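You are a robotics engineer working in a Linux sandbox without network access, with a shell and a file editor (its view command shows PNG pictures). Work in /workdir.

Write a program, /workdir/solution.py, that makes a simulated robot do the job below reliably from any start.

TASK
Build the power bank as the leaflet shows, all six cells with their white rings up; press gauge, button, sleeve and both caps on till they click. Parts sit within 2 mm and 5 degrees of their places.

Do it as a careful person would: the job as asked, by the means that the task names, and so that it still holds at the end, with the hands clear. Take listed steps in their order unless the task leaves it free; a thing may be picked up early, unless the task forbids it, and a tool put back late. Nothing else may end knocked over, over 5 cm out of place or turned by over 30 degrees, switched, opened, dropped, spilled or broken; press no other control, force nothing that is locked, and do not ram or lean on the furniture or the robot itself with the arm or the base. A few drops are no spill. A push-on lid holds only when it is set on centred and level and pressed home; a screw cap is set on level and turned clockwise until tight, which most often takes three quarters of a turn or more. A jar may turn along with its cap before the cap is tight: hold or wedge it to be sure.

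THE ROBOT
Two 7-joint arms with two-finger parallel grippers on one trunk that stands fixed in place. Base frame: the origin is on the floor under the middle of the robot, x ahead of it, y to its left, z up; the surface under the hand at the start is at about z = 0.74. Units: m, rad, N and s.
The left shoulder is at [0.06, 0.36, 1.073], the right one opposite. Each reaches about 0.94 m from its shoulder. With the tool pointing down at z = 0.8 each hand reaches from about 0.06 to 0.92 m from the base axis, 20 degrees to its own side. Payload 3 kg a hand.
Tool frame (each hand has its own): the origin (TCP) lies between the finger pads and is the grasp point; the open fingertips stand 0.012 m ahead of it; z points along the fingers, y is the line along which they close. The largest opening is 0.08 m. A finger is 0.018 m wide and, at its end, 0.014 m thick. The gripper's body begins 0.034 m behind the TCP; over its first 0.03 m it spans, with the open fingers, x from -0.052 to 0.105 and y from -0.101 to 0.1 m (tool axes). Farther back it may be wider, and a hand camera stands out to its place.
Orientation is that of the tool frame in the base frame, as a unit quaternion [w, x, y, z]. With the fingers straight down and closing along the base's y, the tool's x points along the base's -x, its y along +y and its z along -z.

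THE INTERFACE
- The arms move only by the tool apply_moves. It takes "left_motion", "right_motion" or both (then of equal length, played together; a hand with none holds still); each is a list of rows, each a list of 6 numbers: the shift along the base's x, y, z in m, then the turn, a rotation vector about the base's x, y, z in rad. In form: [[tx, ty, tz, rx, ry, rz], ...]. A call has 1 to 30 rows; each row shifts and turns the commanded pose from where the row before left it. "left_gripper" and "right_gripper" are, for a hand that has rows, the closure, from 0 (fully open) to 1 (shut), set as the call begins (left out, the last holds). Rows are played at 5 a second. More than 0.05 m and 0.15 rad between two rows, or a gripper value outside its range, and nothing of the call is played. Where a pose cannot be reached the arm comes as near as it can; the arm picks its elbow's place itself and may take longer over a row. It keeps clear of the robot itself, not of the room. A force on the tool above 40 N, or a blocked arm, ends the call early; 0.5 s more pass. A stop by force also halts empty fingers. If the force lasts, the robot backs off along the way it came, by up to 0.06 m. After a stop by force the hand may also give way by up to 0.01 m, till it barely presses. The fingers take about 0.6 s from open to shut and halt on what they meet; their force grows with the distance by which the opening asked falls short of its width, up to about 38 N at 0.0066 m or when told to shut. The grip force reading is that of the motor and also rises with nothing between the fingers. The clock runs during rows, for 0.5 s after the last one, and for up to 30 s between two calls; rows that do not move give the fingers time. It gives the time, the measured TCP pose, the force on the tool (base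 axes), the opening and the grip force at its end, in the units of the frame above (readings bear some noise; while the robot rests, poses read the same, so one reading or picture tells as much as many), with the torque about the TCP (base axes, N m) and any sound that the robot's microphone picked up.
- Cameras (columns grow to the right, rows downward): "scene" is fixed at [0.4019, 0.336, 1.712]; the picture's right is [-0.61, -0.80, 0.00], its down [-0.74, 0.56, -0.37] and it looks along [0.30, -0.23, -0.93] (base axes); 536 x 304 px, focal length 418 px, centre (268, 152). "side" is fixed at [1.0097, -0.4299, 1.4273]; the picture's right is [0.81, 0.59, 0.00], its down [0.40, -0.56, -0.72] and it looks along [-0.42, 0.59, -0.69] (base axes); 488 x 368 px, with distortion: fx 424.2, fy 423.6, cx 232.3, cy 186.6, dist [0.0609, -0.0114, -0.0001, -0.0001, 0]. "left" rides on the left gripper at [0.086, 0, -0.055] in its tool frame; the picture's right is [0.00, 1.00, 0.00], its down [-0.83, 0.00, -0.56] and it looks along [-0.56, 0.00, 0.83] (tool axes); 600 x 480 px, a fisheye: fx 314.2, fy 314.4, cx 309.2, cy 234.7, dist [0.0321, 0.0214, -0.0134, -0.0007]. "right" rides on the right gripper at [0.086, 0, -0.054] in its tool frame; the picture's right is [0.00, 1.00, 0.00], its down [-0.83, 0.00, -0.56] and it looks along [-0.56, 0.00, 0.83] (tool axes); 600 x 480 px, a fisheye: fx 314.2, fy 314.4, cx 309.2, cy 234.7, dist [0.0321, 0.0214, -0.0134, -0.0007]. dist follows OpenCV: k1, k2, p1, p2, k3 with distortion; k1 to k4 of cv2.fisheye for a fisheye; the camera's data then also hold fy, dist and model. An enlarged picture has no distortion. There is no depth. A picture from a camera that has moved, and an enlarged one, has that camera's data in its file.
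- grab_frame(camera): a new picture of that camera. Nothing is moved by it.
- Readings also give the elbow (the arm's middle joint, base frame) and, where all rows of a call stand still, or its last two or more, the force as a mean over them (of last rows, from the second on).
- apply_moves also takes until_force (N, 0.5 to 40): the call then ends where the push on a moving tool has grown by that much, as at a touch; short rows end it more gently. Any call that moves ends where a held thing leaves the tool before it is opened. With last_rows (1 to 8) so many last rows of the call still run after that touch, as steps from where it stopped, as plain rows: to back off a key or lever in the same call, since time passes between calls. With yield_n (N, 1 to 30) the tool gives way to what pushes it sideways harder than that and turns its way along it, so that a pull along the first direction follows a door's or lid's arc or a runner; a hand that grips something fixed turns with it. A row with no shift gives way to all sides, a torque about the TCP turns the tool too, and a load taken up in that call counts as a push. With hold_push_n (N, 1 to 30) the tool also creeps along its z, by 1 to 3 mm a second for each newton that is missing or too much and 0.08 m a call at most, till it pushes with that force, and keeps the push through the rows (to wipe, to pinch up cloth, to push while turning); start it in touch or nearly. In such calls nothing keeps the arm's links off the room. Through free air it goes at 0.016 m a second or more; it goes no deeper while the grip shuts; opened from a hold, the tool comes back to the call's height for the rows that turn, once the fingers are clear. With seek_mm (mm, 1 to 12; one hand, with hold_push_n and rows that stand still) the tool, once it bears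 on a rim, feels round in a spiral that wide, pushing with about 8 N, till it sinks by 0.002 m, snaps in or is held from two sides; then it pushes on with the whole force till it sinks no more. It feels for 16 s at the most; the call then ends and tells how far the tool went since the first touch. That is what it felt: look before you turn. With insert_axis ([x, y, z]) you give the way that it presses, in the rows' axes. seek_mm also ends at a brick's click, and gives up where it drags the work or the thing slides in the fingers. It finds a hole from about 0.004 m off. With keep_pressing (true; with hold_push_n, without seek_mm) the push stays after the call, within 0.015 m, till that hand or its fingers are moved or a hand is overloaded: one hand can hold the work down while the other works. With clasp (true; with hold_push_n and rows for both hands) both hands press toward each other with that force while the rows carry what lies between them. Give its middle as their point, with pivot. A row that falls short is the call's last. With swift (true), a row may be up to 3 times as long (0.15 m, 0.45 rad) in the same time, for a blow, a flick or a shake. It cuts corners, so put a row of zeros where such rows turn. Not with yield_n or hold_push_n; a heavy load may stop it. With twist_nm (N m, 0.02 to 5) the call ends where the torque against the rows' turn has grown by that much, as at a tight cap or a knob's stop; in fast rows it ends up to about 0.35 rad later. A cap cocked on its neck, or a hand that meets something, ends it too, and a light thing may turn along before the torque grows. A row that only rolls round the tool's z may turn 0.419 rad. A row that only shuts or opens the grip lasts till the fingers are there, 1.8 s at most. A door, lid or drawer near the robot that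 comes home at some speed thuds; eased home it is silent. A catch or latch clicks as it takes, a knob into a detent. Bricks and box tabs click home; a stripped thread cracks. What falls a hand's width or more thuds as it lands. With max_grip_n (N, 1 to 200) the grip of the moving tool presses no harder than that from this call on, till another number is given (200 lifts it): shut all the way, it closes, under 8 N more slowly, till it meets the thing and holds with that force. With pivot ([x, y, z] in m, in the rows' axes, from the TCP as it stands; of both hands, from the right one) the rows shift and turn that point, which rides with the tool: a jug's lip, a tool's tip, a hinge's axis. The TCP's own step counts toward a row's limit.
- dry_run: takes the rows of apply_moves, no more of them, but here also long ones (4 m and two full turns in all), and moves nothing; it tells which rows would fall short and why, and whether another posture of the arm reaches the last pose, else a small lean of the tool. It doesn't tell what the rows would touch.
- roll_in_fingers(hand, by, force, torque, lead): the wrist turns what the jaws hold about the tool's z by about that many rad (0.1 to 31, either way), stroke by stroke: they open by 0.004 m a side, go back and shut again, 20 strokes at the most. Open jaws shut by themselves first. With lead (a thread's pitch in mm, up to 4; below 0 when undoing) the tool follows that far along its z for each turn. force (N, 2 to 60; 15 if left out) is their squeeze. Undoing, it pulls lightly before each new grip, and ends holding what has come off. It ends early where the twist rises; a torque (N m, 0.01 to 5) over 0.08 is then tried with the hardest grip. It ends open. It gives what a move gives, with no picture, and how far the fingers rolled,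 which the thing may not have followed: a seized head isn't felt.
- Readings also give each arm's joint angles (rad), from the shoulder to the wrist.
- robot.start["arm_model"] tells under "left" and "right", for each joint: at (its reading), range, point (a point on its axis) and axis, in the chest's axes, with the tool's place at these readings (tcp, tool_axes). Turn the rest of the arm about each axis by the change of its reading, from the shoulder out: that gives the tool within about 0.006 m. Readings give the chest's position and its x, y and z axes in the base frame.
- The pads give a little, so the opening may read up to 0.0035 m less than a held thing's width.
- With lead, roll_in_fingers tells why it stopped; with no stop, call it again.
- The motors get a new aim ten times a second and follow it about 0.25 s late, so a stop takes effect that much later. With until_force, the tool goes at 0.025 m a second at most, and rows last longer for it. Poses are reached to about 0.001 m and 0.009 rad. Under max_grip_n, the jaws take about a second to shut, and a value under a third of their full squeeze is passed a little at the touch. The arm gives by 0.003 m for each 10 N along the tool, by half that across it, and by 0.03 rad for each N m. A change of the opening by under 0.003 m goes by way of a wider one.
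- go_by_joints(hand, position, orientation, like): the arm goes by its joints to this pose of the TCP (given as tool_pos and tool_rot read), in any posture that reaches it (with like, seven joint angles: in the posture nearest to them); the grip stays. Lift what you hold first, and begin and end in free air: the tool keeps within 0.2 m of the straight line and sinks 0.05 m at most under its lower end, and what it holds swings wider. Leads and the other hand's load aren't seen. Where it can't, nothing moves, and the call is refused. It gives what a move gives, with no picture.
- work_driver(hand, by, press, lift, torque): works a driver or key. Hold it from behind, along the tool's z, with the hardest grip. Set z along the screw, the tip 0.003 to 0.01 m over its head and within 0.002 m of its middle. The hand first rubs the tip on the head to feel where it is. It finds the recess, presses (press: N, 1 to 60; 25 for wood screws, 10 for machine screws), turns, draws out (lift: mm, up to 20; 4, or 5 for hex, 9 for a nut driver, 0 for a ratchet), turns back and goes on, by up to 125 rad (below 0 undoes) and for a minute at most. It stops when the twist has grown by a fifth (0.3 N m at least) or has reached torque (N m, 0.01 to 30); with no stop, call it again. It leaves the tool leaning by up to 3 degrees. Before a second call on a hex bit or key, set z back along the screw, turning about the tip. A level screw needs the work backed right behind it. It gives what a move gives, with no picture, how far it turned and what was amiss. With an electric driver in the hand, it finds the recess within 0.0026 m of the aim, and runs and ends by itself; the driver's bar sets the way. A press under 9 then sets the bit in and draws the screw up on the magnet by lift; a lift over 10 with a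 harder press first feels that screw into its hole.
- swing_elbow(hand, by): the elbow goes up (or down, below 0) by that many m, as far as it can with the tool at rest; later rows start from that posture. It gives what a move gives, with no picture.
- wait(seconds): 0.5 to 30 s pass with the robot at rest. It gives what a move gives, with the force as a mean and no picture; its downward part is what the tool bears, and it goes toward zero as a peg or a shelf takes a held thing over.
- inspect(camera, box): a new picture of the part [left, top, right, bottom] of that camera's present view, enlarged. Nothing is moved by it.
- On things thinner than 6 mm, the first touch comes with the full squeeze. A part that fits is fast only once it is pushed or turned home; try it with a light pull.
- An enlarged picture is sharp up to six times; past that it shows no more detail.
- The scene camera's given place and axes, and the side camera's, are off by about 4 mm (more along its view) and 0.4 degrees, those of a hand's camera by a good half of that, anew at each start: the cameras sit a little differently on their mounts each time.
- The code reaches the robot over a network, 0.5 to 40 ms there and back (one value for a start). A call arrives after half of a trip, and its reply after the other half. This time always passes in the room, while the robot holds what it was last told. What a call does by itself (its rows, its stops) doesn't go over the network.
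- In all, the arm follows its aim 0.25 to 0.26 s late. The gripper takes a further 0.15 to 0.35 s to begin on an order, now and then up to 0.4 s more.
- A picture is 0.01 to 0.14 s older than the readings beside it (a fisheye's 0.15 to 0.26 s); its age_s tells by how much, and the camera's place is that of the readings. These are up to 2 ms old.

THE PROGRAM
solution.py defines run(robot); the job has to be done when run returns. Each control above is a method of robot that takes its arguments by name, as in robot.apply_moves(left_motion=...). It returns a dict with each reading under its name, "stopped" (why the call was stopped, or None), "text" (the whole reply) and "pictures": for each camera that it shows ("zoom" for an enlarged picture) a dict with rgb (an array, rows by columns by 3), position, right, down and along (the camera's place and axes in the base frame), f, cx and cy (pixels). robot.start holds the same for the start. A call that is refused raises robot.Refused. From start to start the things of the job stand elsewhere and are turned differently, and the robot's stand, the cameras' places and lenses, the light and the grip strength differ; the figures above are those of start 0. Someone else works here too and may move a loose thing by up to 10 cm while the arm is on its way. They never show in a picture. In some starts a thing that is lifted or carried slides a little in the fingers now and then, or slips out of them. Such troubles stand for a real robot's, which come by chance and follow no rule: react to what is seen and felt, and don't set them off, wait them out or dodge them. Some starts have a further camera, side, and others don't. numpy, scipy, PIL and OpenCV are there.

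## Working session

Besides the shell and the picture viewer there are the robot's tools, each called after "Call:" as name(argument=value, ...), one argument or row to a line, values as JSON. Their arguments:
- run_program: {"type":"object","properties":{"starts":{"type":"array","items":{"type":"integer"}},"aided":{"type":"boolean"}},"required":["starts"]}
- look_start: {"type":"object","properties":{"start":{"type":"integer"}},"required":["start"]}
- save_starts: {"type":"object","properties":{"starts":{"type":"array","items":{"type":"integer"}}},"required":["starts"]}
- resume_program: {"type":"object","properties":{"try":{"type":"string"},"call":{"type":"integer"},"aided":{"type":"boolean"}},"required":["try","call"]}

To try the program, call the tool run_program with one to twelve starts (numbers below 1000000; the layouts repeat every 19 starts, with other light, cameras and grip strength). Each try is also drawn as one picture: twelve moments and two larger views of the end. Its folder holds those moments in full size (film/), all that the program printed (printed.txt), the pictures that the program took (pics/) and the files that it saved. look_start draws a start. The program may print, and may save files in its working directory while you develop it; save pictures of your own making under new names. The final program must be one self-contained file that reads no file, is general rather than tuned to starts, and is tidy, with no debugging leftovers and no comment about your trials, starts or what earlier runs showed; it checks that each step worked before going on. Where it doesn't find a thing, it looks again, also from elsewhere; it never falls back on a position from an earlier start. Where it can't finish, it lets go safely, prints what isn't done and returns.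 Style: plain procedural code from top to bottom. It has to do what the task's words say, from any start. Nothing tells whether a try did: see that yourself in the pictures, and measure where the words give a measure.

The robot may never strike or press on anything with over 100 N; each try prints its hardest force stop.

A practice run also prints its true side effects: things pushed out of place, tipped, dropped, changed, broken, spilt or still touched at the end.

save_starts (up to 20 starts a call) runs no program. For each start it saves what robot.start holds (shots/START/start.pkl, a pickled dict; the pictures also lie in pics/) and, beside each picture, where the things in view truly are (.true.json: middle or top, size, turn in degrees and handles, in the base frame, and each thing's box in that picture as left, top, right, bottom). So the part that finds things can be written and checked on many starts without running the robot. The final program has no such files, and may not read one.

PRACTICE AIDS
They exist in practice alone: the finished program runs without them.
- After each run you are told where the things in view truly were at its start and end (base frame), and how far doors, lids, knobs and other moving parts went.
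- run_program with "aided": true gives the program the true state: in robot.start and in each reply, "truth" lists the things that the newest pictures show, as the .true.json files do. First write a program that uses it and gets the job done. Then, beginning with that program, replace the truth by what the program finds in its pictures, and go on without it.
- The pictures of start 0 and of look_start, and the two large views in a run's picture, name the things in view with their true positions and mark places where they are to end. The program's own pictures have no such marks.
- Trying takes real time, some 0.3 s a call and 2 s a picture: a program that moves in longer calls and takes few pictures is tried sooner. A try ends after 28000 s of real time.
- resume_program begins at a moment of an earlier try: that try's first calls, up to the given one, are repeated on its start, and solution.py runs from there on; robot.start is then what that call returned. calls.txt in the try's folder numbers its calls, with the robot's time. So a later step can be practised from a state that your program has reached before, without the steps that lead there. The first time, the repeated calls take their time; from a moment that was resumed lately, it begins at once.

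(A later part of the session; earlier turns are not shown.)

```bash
        if STATE["snaps"] > snaps if step["clicks"] else right:
            thing["pose"] = thing["pose"] if right else member(step["base"])["pose"] @ plan["seat"]
            STATE["stack"].append(thing)
            return
    raise Trouble(f"the {thing['name']} doesn't sit right")


E
cat > src/p8_run.py <<'E'
# ---------------------------------------------------------------- the job

def new_step(name, base, place, mouth, grips, turns=(0, 180), rest=0.0, clear=0.0, leeway=3.0, guides=None, clicks=False):
    """A step of the leaflet; lengths in mm.

    The part goes to that place of its base. Mouth, rest and clear are heights over this seat: where it begins to go in,
    where the fingers have to let it go, and where it is clear of the stack. It may slide in the fingers by the leeway.
    """
    seats = np.array([pose(np.array(place) * MM, yawed(np.radians(yaw))) for yaw in turns])
    return {"name": name, "base": base, "seats": seats, "mouth": mouth * MM, "rest": rest * MM, "clear": max(clear, mouth) * MM,
            "leeway": leeway * MM, "grips": [upright_grip(*grip) for grip in grips], "guides": guides or [base], "clicks": clicks}


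def edge_grips(width, length, *heights):
    return [(0, 0, tips, yaw, size, 0.5 * number + (yaw == 0))
            for number, tips in enumerate(heights) for yaw, size in ((90, width), (0, length))]


def leaflet_steps():
    """The cells go in in an order, and with the fingers turned and set off, so that these pass the cells already there."""
    cells = [(-10.5, 0, 180, 0), (10.5, 0, 0, 2), (-10.5, 21, 90, 2), (-10.5, -21, -90, 2), (10.5, 21, 45, 5), (10.5, -21, -45, 5)]
    return [
        {"name": "foot"},
        new_step("green", "foot", (0, 0, 3), 7, edge_grips(44, 65, -0.3, 0.5), rest=7.5, leeway=2),
        new_step("grey", "foot", (0, 0, 4.9), 5.1, edge_grips(44, 65, 6.5), leeway=2),
        *[new_step("cell", "grey", (x, y, 1.6), 10, [(offset, 0, 49, 0, 18.3)], turns=[outward], leeway=2.5)
          for x, y, outward, offset in cells],
        new_step("red", "grey", (0, 0, 58.6), 8, edge_grips(44, 65, 1.8, 5.8), guides=["cell", "grey"], leeway=5),
        new_step("yellow", "red", (0, 0, 9.6), 5.6, edge_grips(43, 64, -0.8, 0.4), rest=0.8, leeway=2),
        new_step("blue", "red", (0, 0, 10.7), 4.5, [(0, 23, 5.5, 90, 15.4), (0, 23, 5.5, 0, 8, 1), (0, 0, 0.4, 90, 43, 2)],
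                 guides=["red", "yellow"]),
        new_step("gauge", "blue", (0, 0, 1.6), 2, [(0, 0, 3.5, 90, 26), (0, 0, 5.8, 90, 26, 0.7)], leeway=2, clicks=True),
        new_step("button", "blue", (*SWITCH_PLACE, 4.8), 2.7, [(0, 0, 2.5, 0, 10), (0, 0, 5.8, 0, 10, 0.7)],
                 turns=(90, 270), leeway=2, clicks=True),
        new_step("sleeve", "foot", (0, 0, 4), 6, edge_grips(52.3, 73.3, 66), clear=87, leeway=8, clicks=True),
        new_step("top cap", "sleeve", (0, 0, 76), 10.5, edge_grips(52.2, 73.2, 4), rest=1, leeway=2, clicks=True),
        new_step("dust cap", "blue", (*PORT_PLACE, 6.2), 6.5, [(0, 0, 10.5, 90, 12), (0, 0, 10.5, 0, 4, 1)],
                 guides=["blue", "top cap"], clicks=True),
    ]


def do_step(step):
    """Moves things till the step's part is in its place."""
    for _ in range(16):
        plan = next_transfer(step)
        thing = plan["thing"]
        use(plan["hand"])
        STATE["tried_grip"] = grip_frame(plan)
        if not any(view["hand"] == plan["hand"] for view in thing.get("views", [])):
            examine(plan)
            continue
        take(plan)
        if "seat" in plan:
            insert(step, plan)
            return
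        set_down(plan["goal"], plan["put_margin"])
        if thing["name"] == step["name"] == "foot" and tilt_of(plan["goal"]) < 0.1:
            examine(dict(plan, spin=np.eye(4)))
            if thing["flat"] and tilt_of(thing["pose"]) < 0.1:
                STATE["stack"].append(thing)
                return
    raise Trouble(f"the {step['name']} doesn't come nearer to its place")


def free_hand():
    """Sets down whatever is held, on a free place."""
    held = STATE["held"]
    hand, thing = held["hand"], held["thing"]
    move(hand, [[shifted(tool(hand), 0.015 * UP)]], 5 * MM)
    axis = np.argmax(np.abs(thing["pose"][2, :3]))
    goals, costs = free_places(thing, np.eye(3)[axis] * np.sign(thing["pose"][2, axis]), STATE["things"], [])
    maps = obstacles(things_at_rest())
    maps[TIGHT] = np.where(maps[TIGHT] < TABLE_Z + 6 * MM, maps[TIGHT] - 3 * MM, maps[TIGHT])
    costs = costs + pose_costs(hand, goals @ inverse(held["grip"]), held["width"], maps)[0]
    set_down(goals[np.argmin(costs)], TIGHT)


def go_home(hand):
    """Takes an arm straight up and back to its waiting place."""
    if is_at(hand, HOME[hand], 0.02, 0.2):
        return
    try:
        move(hand, [[shifted(tool(hand), 0.04 * approach_way(tool(hand)))]], 0.01)
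        travel(hand, HOME[hand])
    except Trouble:
        STATE["reply"] = STATE["robot"].go_by_joints(hand=hand, position=HOME[hand][:3, 3].tolist(), orientation=[0, 0, 1, 0])
        STATE["aim"][hand] = tool(hand)


def clear_hands():
    """Leaves both hands empty and away from the table."""
    for _ in range(3):
        try:
            if STATE["held"]:
                free_hand()
        except Trouble as trouble:
            print(f"While setting a part down: {trouble}.")
    if STATE["held"]:
        hand = STATE["held"]["hand"]
        lower(hand, tool(hand)[2, 3] - TABLE_Z, 3, 4 * MM)
        let_go(hand, TIGHT)
        STATE["unsure"] = True
    for hand in HANDS:
        go_home(hand)


def run(robot):
    begin(robot)
    for hand in HANDS:
        move(hand, [[HOME[hand]]], opening=0.08)
        calibrate(hand)
    steps, setbacks = leaflet_steps(), 0
    while steps and setbacks < 6:
        try:
            if STATE["unsure"] or setbacks > 1:
                survey()
            do_step(steps[0])
            print(f"The {steps.pop(0)['name']} is in place.")
            setbacks = 0
        except (Trouble, robot.Refused) as trouble:
            print(f"Trouble with the {steps[0]['name']}: {trouble}.")
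            setbacks += 1
            STATE["failures"].append(STATE.pop("tried_grip", np.eye(4)))
            clear_hands()
    clear_hands()
    print("Not done: " + ", ".join(step["name"] for step in steps) + "." if steps else "The power bank is built.")
E
python3 - <<'E'
p='/workdir/src/p4_fit.py'; s=open(p).read()
a=s.index('LOOSE = '); b=s.index('HUES =')
s=s[:a]+'''
# How far a pose may be off before a fit: along x, y and z, then about them. The last two are in the tool's axes.
LOOSE = (10 * MM, 10 * MM, 5 * MM, 0.2, 0.2, 0.3)
NEAR = (4 * MM, 4 * MM, 1 * MM, 0.05, 0.05, 0.1)
LEVEL = (10 * MM, 10 * MM, 0.02 * MM, 0.0005, 0.0005, 0.3)
STEADY = (1 * MM, 1 * MM, 0.05 * MM, 0.001, 0.001, 0.02)
ASKEW = (2 * MM, 2 * MM, 3 * MM, 0.1, 0.1, 0.05)
IN_GRIP = (0.7 * MM, 0.4 * MM, 0.3 * MM, 0.015, 0.025, 0.02)
SLID = (4 * MM, 0.4 * MM, 4 * MM, 0.03, 0.15, 0.03)

'''+s[b:]
open(p,'w').write(s)
p='/workdir/src/p7_act.py'; s=open(p).read()
s=s.replace('frames[1:] if len(frames) < 4 or frames[1][2, 3] > 9 else frames[-1:0:-2][::-1]','frames[1:]')
s=s.replace('straight = between(hand, start, goal, 0.02)','straight = between(hand, start, goal, 0.025)')
open(p,'w').write(s)
E
sed -i 's/F=find_things(V,\[\])/F=find_things(V,build_field(V),[])/' dev/f2.py; ./build.sh && (python3 dev/f2.py 0 1 2 3 4 5 6 7 8 18 &  python3 dev/f2.py 9 10 11 12 13 14 15 16 17; wait); python3 dev/f3.py | head -19
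```

```text
0 45s 20 cell 0.66 (e1 t46/45 y0); dust cap 0.26 [761, 7, 754] t0
1 41s 20 cell 1.08 (e4 t0/0 y0); button 0.97 (e3 t6/0 y0); gauge 0.53 (e1 t6/0 y0); dust cap 0.42 [569, -132, 749] t0
2 46s 20 cell 0.76 (e1 t41/40 y0); button 0.61 (e5 t6/0 y0); gauge 0.50 (e4 t8/0 y1); dust cap 0.57 [613, 137, 749] t0
3 40s 20 gauge 0.52 (e1 t24/13 y2); dust cap 0.65 [847, 70, 751] t1
4 44s 20 gauge 0.50 (e1 t5/0 y-0); dust cap 0.45 [727, 155, 749] t0
5 42s 20 gauge 0.59 (e1 t14/0 y2); dust cap 0.19 [634, -216, 749] t0
6 51s 20 cell 0.93 (e1 t90/90 y0); gauge 0.58 (e2 t89/90 y1); dust cap 0.54 [639, -178, 749] t0
7 44s 20 gauge 0.62 (e0 t6/0 y1)
8 41s 20 gauge 0.51 (e2 t9/0 y2); dust cap 0.67 [710, 142, 749] t0
9 41s 20 gauge 0.73 (e2 t5/0 y0); dust cap 0.57 [620, 124, 750] t2
10 39s 20 gauge 0.74 (e2 t4/0 y-1); dust cap 0.43 [712, 133, 754] t0
11 44s 20 dust cap 0.37 [637, -83, 754] t0
12 47s 20 button 0.83 (e4 t4/0 y0); gauge 0.60 (e1 t3/0 y0); dust cap 0.21 [821, 275, 743] t43
13 37s 20 cell 0.65 (e2 t45/45 y0); dust cap 0.33 [596, -105, 754] t0
14 52s 19 gauge 0.50 (e1 t16/13 y-1)
15 51s 20 cell 0.77 (e1 t90/90 y0); cell 0.74 (e6 t0/0 y0); gauge 0.60 (e2 t19/0 y-2); dust cap 0.37 [719, -105, 754] t0
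16 47s 20 cell 0.66 (e1 t90/90 y0); button 0.82 (e3 t4/0 y0); gauge 0.57 (e1 t7/0 y0); dust cap 0.68 [807, 100, 751] t1
17 42s 20 gauge 0.77 (e1 t5/0 y-1); dust cap 0.48 [681, -78, 749] t0
18 44s 20 button 0.68 (e2 t7/0 y0); gauge 0.35 (e1 t6/0 y0); dust cap 0.29 [577, 64, 752] t13
```

```bash
cd /workdir; wc -l src/*.py dev/*.py; cat build.sh; cat src/p1_geometry.py src/p2_shapes.py
```

```text
    97 src/p1_geometry.py
   203 src/p2_shapes.py
   198 src/p3_arms.py
   251 src/p4_fit.py
   397 src/p5_find.py
   243 src/p6_plan.py
   292 src/p7_act.py
   126 src/p8_run.py
    35 dev/c1.py
    19 dev/d2.py
    11 dev/d3.py
    10 dev/d4.py
    20 dev/d5.py
    43 dev/dims.py
    17 dev/e1.py
    23 dev/e10.py
    14 dev/e11.py
    26 dev/e12.py
    26 dev/e13.py
    41 dev/e14.py
    39 dev/e2.py
    23 dev/e3.py
    12 dev/e4.py
    26 dev/e5.py
    18 dev/e6.py
    17 dev/e7.py
    15 dev/e8.py
     8 dev/e9.py
    25 dev/f1.py
     6 dev/f2.py
    21 dev/f3.py
    16 dev/f4.py
    27 dev/f5.py
    13 dev/f6.py
    21 dev/hooks.py
     7 dev/lay.py
    24 dev/lib.py
    18 dev/m1.py
    32 dev/m2.py
    78 dev/meas.py
    14 dev/mont.py
    13 dev/o1.py
     9 dev/pf.py
    25 dev/s1.py
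    18 dev/t1.py
     7 dev/t2.py
    23 dev/t3.py
     6 dev/t4.py
    19 dev/t5.py
    39 dev/t6.py
     7 dev/t7.py
     6 dev/v1.py
    12 dev/v2.py
   110 dev/x1.py
    57 dev/xlib.py
  2903 total
#!/bin/sh
cd /workdir; cat src/p*.py "$@" > solution.py; python3 -m py_compile solution.py
"""Builds the power bank of the leaflet with the two arms and their hand cameras.

Lengths are in metres, except in the tables of shapes, which are in millimetres.
Poses are 4 x 4 matrices in the base frame. A part's own frame has its origin in the
middle of its underside, x across it, y along it and z up.
"""
import cv2
import numpy as np
from scipy.spatial.transform import Rotation

MM = 0.001
TABLE_Z = 0.74
HANDS = ("left", "right")
UP = np.array([0.0, 0.0, 1.0])
DOWN = np.diag([-1.0, 1.0, -1.0])
RANDOM = np.random.default_rng(1)

STATE = {}


class Trouble(Exception):
    """A step didn't work; the caller may look again and repeat it."""


# ---------------------------------------------------------------- poses

def turn(vector):
    return Rotation.from_rotvec(vector).as_matrix()


def yawed(angle):
    c, s = np.cos(angle), np.sin(angle)
    return np.array([[c, -s, 0.0], [s, c, 0.0], [0.0, 0.0, 1.0]])


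def rotvec(matrix):
    return Rotation.from_matrix(matrix).as_rotvec()


def pose(position=(0, 0, 0), rotation=np.eye(3)):
    result = np.eye(4)
    result[:3, :3] = rotation
    result[:3, 3] = position
    return result


def inverse(frame):
    return pose(-frame[:3, 3] @ frame[:3, :3], frame[:3, :3].T)


def into(frame, points):
    """Points of the base frame, given in that frame."""
    return (points - frame[:3, 3]) @ frame[:3, :3]


def out_of(frame, points):
    """Points of that frame, given in the base frame."""
    return points @ frame[:3, :3].T + frame[:3, 3]


def shifted(frame, offset):
    return pose(frame[:3, 3] + offset, frame[:3, :3])


def norm(vectors):
    return np.sqrt(np.einsum("...i,...i", vectors, vectors))


def unit(vectors):
    return vectors / np.maximum(norm(vectors), 1e-12)[..., None]


def wrapped(angle):
    return (angle + np.pi) % (2 * np.pi) - np.pi


def swing(start, end):
    """The shortest rotation, as a vector, that takes one direction into another."""
    axis = np.cross(start, end)
    if norm(axis) < 1e-9:
        axis = np.cross(start, [0.6, 0.8, 0.0]) * 1e-9
    return unit(axis) * np.arctan2(norm(axis), start @ end)


def tilt_of(frame):
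    return np.arccos(np.clip(frame[2, 2], -1, 1))


def yaw_of(frame):
    level = turn(swing(frame[:3, 2], UP)) @ frame[:3, :3]
    return np.arctan2(level[1, 0], level[0, 0])


def grid(*axes):
    return np.stack(np.meshgrid(*axes, indexing="ij"), -1).reshape(-1, len(axes))


# ---------------------------------------------------------------- the shapes of the parts

def slab(width, length, radius, bottom, top, colour, at=(0, 0)):
    """A prism with rounded corners. One without a colour is cut out of those before it."""
    return (*at, width, length, radius, bottom, top, colour)


def disc(diameter, bottom, top, colour, at=(0, 0)):
    return slab(diameter, diameter, diameter / 2, bottom, top, colour, at)


CELL_PLACES = grid([-10.5, 10.5], [-21.0, 0.0, 21.0])
PIN_PLACES = grid([0.0], [-10.5, 10.5])
POCKET_PLACES = grid([-92.0, -30.0], [-60.0, -2.0, 56.0])
SWITCH_PLACE, PORT_PLACE = (0, -23), (0, 23)

SLABS = {
    "foot": [slab(52.2, 73.2, 6, 0, 4, "black"), slab(48, 69, 4, 4, 10, "black"), slab(44.7, 65.7, 2.3, 3, 10, None)],
    "green": [slab(44, 65, 2.2, 0, 1.6, "green")] + [disc(10, 1.6, 1.9, "metal", at) for at in CELL_PLACES],
    "grey": [slab(44, 65, 2.2, 0, 11.6, "grey")] + [disc(18.9, 1.6, 11.6, None, at) for at in CELL_PLACES]
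            + [disc(12, 0, 1.6, None, at) for at in CELL_PLACES],
    "cell": [disc(14, 0, 0.6, "metal"), disc(18.3, 0.6, 64.1, "purple"), disc(14, 64.1, 64.6, "white"),
             disc(7.8, 64.6, 64.9, "metal")],
    "red": [slab(44, 65, 2.2, 0, 9.6, "red")] + [disc(18.8, 0, 8, None, at) for at in CELL_PLACES]
           + [disc(12, 8, 9.6, None, at) for at in CELL_PLACES] + [disc(2.9, 9.6, 15.2, "red", at) for at in PIN_PLACES],
    "yellow": [slab(43, 64, 2.2, 0, 1.1, "yellow")] + [slab(8, 54, 0, 1.1, 1.2, "metal", (x, 0)) for x in (-10.5, 10.5)]
              + [disc(3.8, 0, 1.1, None, at) for at in PIN_PLACES],
    "blue": [slab(43, 64, 2.2, 0, 1.6, "blue"), slab(29.2, 15.2, 0, 1.6, 3.6, "black"), slab(26.7, 12.7, 0, 1.6, 3.6, None),
             slab(15.4, 8, 0, 1.6, 12.7, "metal", PORT_PLACE), slab(12.8, 5.4, 0, 1.6, 12.7, None, PORT_PLACE),
             slab(6, 6, 0, 1.6, 4.6, "metal", SWITCH_PLACE), disc(3.4, 4.6, 6.2, "black", SWITCH_PLACE),
             slab(7, 7, 0, 1.6, 5.1, "black", (-14, -23))] + [disc(3.8, 0, 1.6, None, at) for at in PIN_PLACES],
    "gauge": [slab(26, 12, 0.5, 0, 10, "white"), slab(25, 11, 0, 9.8, 10, "black")]
             + [slab(3.6, 5, 0, 9.8, 10, "metal", (x, 0)) for x in (-8.1, -2.7, 2.7, 8.1)],
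    "button": [disc(10.3, 0.2, 3.8, "orange"), disc(10, 3.8, 9.8, "orange"), disc(8.7, 9.8, 10.6, "orange")],
    "sleeve": [slab(52.3, 73.3, 6.2, 0, 80, "teal"), slab(48.75, 69.85, 3.8, 0, 80, None)],
    "top cap": [slab(48, 69, 4, 0, 4, "black"), slab(52.2, 73.2, 6, 4, 7, "black"), disc(11.4, 0, 7, None, SWITCH_PLACE),
                slab(27.4, 13.4, 1, 0, 7, None), slab(16.7, 9.3, 1, 0, 7, None, PORT_PLACE)],
    "dust cap": [slab(12, 4.8, 0.5, 0, 6.5, "white"), slab(19, 12, 2.7, 6.5, 9, "white"),
                 slab(12, 4, 1.3, 9, 17.2, "white")],
    "cell tray": [slab(260, 230, 6, 0, 5, "white"), slab(31.5, 52, 1, 5, 14, "pink", (75, -75))]
                 + [slab(25, 25, 4, 5, 18, "white", at) for at in POCKET_PLACES]
                 + [slab(19.2, 19.2, 1, 5, 18, None, at) for at in POCKET_PLACES],
    "board tray": [slab(260, 230, 6, 0, 5, "white"), slab(31.5, 52, 1, 5, 14, "pink", (-75, 75)),
                   slab(31.5, 52, 1, 5, 14, "pink", (-75, -2)), slab(19, 11.6, 1, 5, 15, "pink", (71, -88)),
                   slab(13, 5.7, 0, 5, 15, None, (71, -88))],
    "leaflet": [slab(420, 300, 0, 0, 4, "white")],
}
COLOURS = ["air", "black", "grey", "white", "metal", "table", "green", "purple", "red", "yellow", "blue", "orange",
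           "teal", "pink"]
SHAPES = {}
FINGER_EDGES = [[(8.85, 9.37, -5.82), (8.73, 9.34, 8.08)], [(8.85, 1, -5.82), (8.85, 8, -5.82)],
                [(-8.54, 1, -5.97), (-8.54, 8, -5.97)], [(8.85, 7.95, -6.21), (-8.75, 7.81, -6.37)],
                [(8.31, 1, 9.67), (8.31, 9, 9.67)]]


def outline(piece, spacing):
    """Points round a slab, with the outward normal at each."""
    x, y, width, length, radius = piece[:5]
    corners = np.array([(1, 1), (-1, 1), (-1, -1), (1, -1)]) * [width / 2 - radius, length / 2 - radius]
    points, normals = [], []
    for quarter in range(4):
        count = int(round(radius * np.pi / 2 / spacing + (0.5 if radius > 1 else 0)))
        angles = (quarter + (np.arange(count) + 0.5) / max(count, 1)) * np.pi / 2
        side = corners[(quarter + 1) % 4] - corners[quarter]
        steps = int(round(norm(side) / spacing))
        angles = np.r_[angles, np.full(steps, (quarter + 1) * np.pi / 2)]
        along = np.r_[np.zeros(count), (np.arange(steps) + 0.5) / max(steps, 1)]
        normals.append(np.c_[np.cos(angles), np.sin(angles)])
        points.append(corners[quarter] + radius * normals[-1] + along[:, None] * side)
    return np.vstack(points) + [x, y], np.vstack(normals)


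def stuff(shape, points):
    """The number of the colour of what lies at these points of a shape's own frame; 0 for air."""
    layers = shape["layers"]
    column, row = [np.clip((points[..., axis] + shape["half"][axis]) / shape["pitch"] + 1, 0, layers.shape[axis + 1] - 1).astype(int)
                   for axis in (0, 1)]
    return layers.take((np.searchsorted(shape["levels"], points[..., 2]) * layers.shape[1] + column) * layers.shape[2] + row)


def build_layers(pieces):
    sizes = np.array([piece[:7] for piece in pieces], float)
    half = (np.abs(sizes[:, :2]) + sizes[:, 2:4] / 2).max(0)
    levels, pitch = np.unique(sizes[:, 5:7]), max(0.1, half.max() / 400)
    xs, ys = [(np.arange(int(2 * side / pitch) + 4) - 0.5) * pitch - side for side in half]
    layers = np.zeros((len(levels) + 1, len(xs), len(ys)), np.uint8)
    for x, y, width, length, radius, bottom, top, colour in pieces:
        beyond_x = np.maximum(np.abs(xs - x) - width / 2 + radius, 0)[:, None]
        beyond_y = np.maximum(np.abs(ys - y) - length / 2 + radius, 0)[None]
        within = np.hypot(beyond_x, beyond_y) <= radius
        for layer in layers[np.searchsorted(levels, bottom) + 1:np.searchsorted(levels, top) + 1]:
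            layer[within] = COLOURS.index(colour or "air")
    return {"layers": layers, "levels": levels * MM, "pitch": pitch * MM, "half": half * MM, "height": levels[-1] * MM}


def build_rims(shape, pieces, spacing):
    """Points on the level edges: their places, their directions, and the way into the air from each.

    A direction is the longer the better its kind of edge can be seen.
    """
    rims = []
    for piece in pieces:
        points, normals = outline(piece, spacing)
        for z in piece[5:7]:
            place = np.c_[points, np.full(len(points), z)] * MM
            ways = np.array([np.c_[normals * out, np.full(len(points), up)] for out in (-1, 1) for up in (-1, 1)])
            around = stuff(shape, place + ways * [2 * shape["pitch"], 2 * shape["pitch"], 0.05 * MM])
            level = (around[0] == around[2]) & (around[1] == around[3])
            upright = (around[0] == around[1]) & (around[2] == around[3])
            airy = around == 0
            keep = airy.any(0) & ~level & ~upright
            plain = (airy.sum(0) == 1) & ((around == around.max(0)) | airy).all(0)
            trust = np.where(plain, 0.15, np.where(airy[1] & airy[3], 1.0, 0.4))[:, None]
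            rims.append(np.stack([place, trust * np.c_[-normals[:, 1], normals[:, 0], np.zeros(len(points))],
                                  unit((ways * airy[..., None]).sum(0))], 1)[keep])
    return np.vstack(rims)


def build_skin(shape, pieces, spacing):
    """Points spread over the faces: their places, their normals and their colours."""
    xs, ys = [np.linspace(-side, side, 2 * max(2, int(2 * side / spacing)) + 1)[1::2] for side in shape["half"] / MM]
    places = [grid(xs, ys, shape["levels"] / MM)]
    normals = [np.tile(UP, (len(places[0]), 1))]
    for piece in pieces:
        points, ways = outline(piece, spacing)
        for z in np.linspace(*piece[5:7], 2 * round((piece[6] - piece[5]) / spacing + 0.2) + 1)[1::2]:
            places.append(np.c_[points, np.full(len(points), z)])
            normals.append(np.c_[ways, np.zeros(len(points))])
    places, normals = np.vstack(places) * MM, np.vstack(normals)
    step = normals * [2 * shape["pitch"], 2 * shape["pitch"], 0.05 * MM]
    behind, ahead = stuff(shape, places - step), stuff(shape, places + step)
    keep = (behind == 0) != (ahead == 0)
    return places[keep], (normals * np.where(ahead == 0, 1, -1)[:, None])[keep], np.maximum(behind, ahead)[keep]


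def build_posts(pieces, spacing):
    """The rounded upright corners, which show as edges where the line of sight grazes them."""
    posts = []
    for x, y, width, length, radius, bottom, top, colour in pieces:
        heights = np.linspace(bottom, top, 2 * int((top - bottom) / spacing) + 1)[1::2]
        quarters = [(0, 0)] if width == length == 2 * radius else [(1, 1), (-1, 1), (-1, -1), (1, -1)]
        if colour and top - bottom > 2.5:
            posts += [[(x + a * (width / 2 - radius)) * MM, (y + b * (length / 2 - radius)) * MM, z * MM,
                       radius * MM, a, b, side] for a, b in quarters for z in heights for side in (-1, 1)]
    return np.array(posts).reshape(-1, 7)


def build_shape(pieces):
    shape = build_layers(pieces)
    spacing = max(shape["half"].max() * 2, shape["height"]) / MM / 40
    shape["rims"] = build_rims(shape, pieces, spacing)
    shape["posts"] = build_posts(pieces, spacing)
    shape["skin"], shape["normals"], shape["colours"] = build_skin(shape, pieces, 2 * spacing)
    shape["outline"] = build_rims(shape, pieces, 2.5)[:, 0]
    shape["cloud"] = np.vstack([shape["outline"], build_skin(shape, pieces, np.clip(spacing, 3.5, 7))[0]])
    shape["corners"] = grid([-1, 1], [-1, 1], [0, 1]) * [*shape["half"], shape["height"]]
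    shape["middle"] = shape["corners"].mean(0)
    shape["radius"] = norm(shape["corners"][0] - shape["middle"])
    return shape


def new_thing(name, frame):
    if name not in SHAPES:
        SHAPES[name] = build_shape(SLABS[name])
    return {"name": name, "pose": frame, "shape": SHAPES[name]}


def without(things, *left_out):
    return [thing for thing in things if not any(thing is each for each in left_out)]


def middle(thing):
    return out_of(thing["pose"], thing["shape"]["middle"])


def corners(thing):
    return out_of(thing["pose"], thing["shape"]["corners"])


def cloud(thing):
    return out_of(thing["pose"], thing["shape"]["cloud"])


def gripper_boxes(gap):
    """The gripper as boxes in the tool frame, each as its low and its high corner; y counts both ways."""
    side = gap / 2 / MM
    return MM * np.array([[(-9, side, -8), (9, side + 14, 12)], [(-10.5, side, -20), (10.5, side + 20, -8)],
                          [(-10.5, side, -36), (10.5, side + 26, -20)], [(-24, -1, -42), (24, 102, -34)],
                          [(-33, -1, -110), (33, 103, -42)], [(-54, -1, -90), (-24, 18, -44)],
                          [(24, -1, -110), (112, 18, -46)], [(-48, -1, -260), (48, 48, -90)]])


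def box_distance(boxes, points):
    """How far points of the tool frame lie outside the nearest of these boxes; below zero within one."""
    x, y, z = points[..., 0], np.abs(points[..., 1]), points[..., 2]
    nearest = np.full(x.shape, np.inf)
    for low, high in boxes:
        beyond = np.maximum(np.maximum(np.maximum(low[0] - x, x - high[0]), np.maximum(low[1] - y, y - high[1])),
                            np.maximum(low[2] - z, z - high[2]))
        nearest = np.minimum(nearest, beyond)
    return nearest
```

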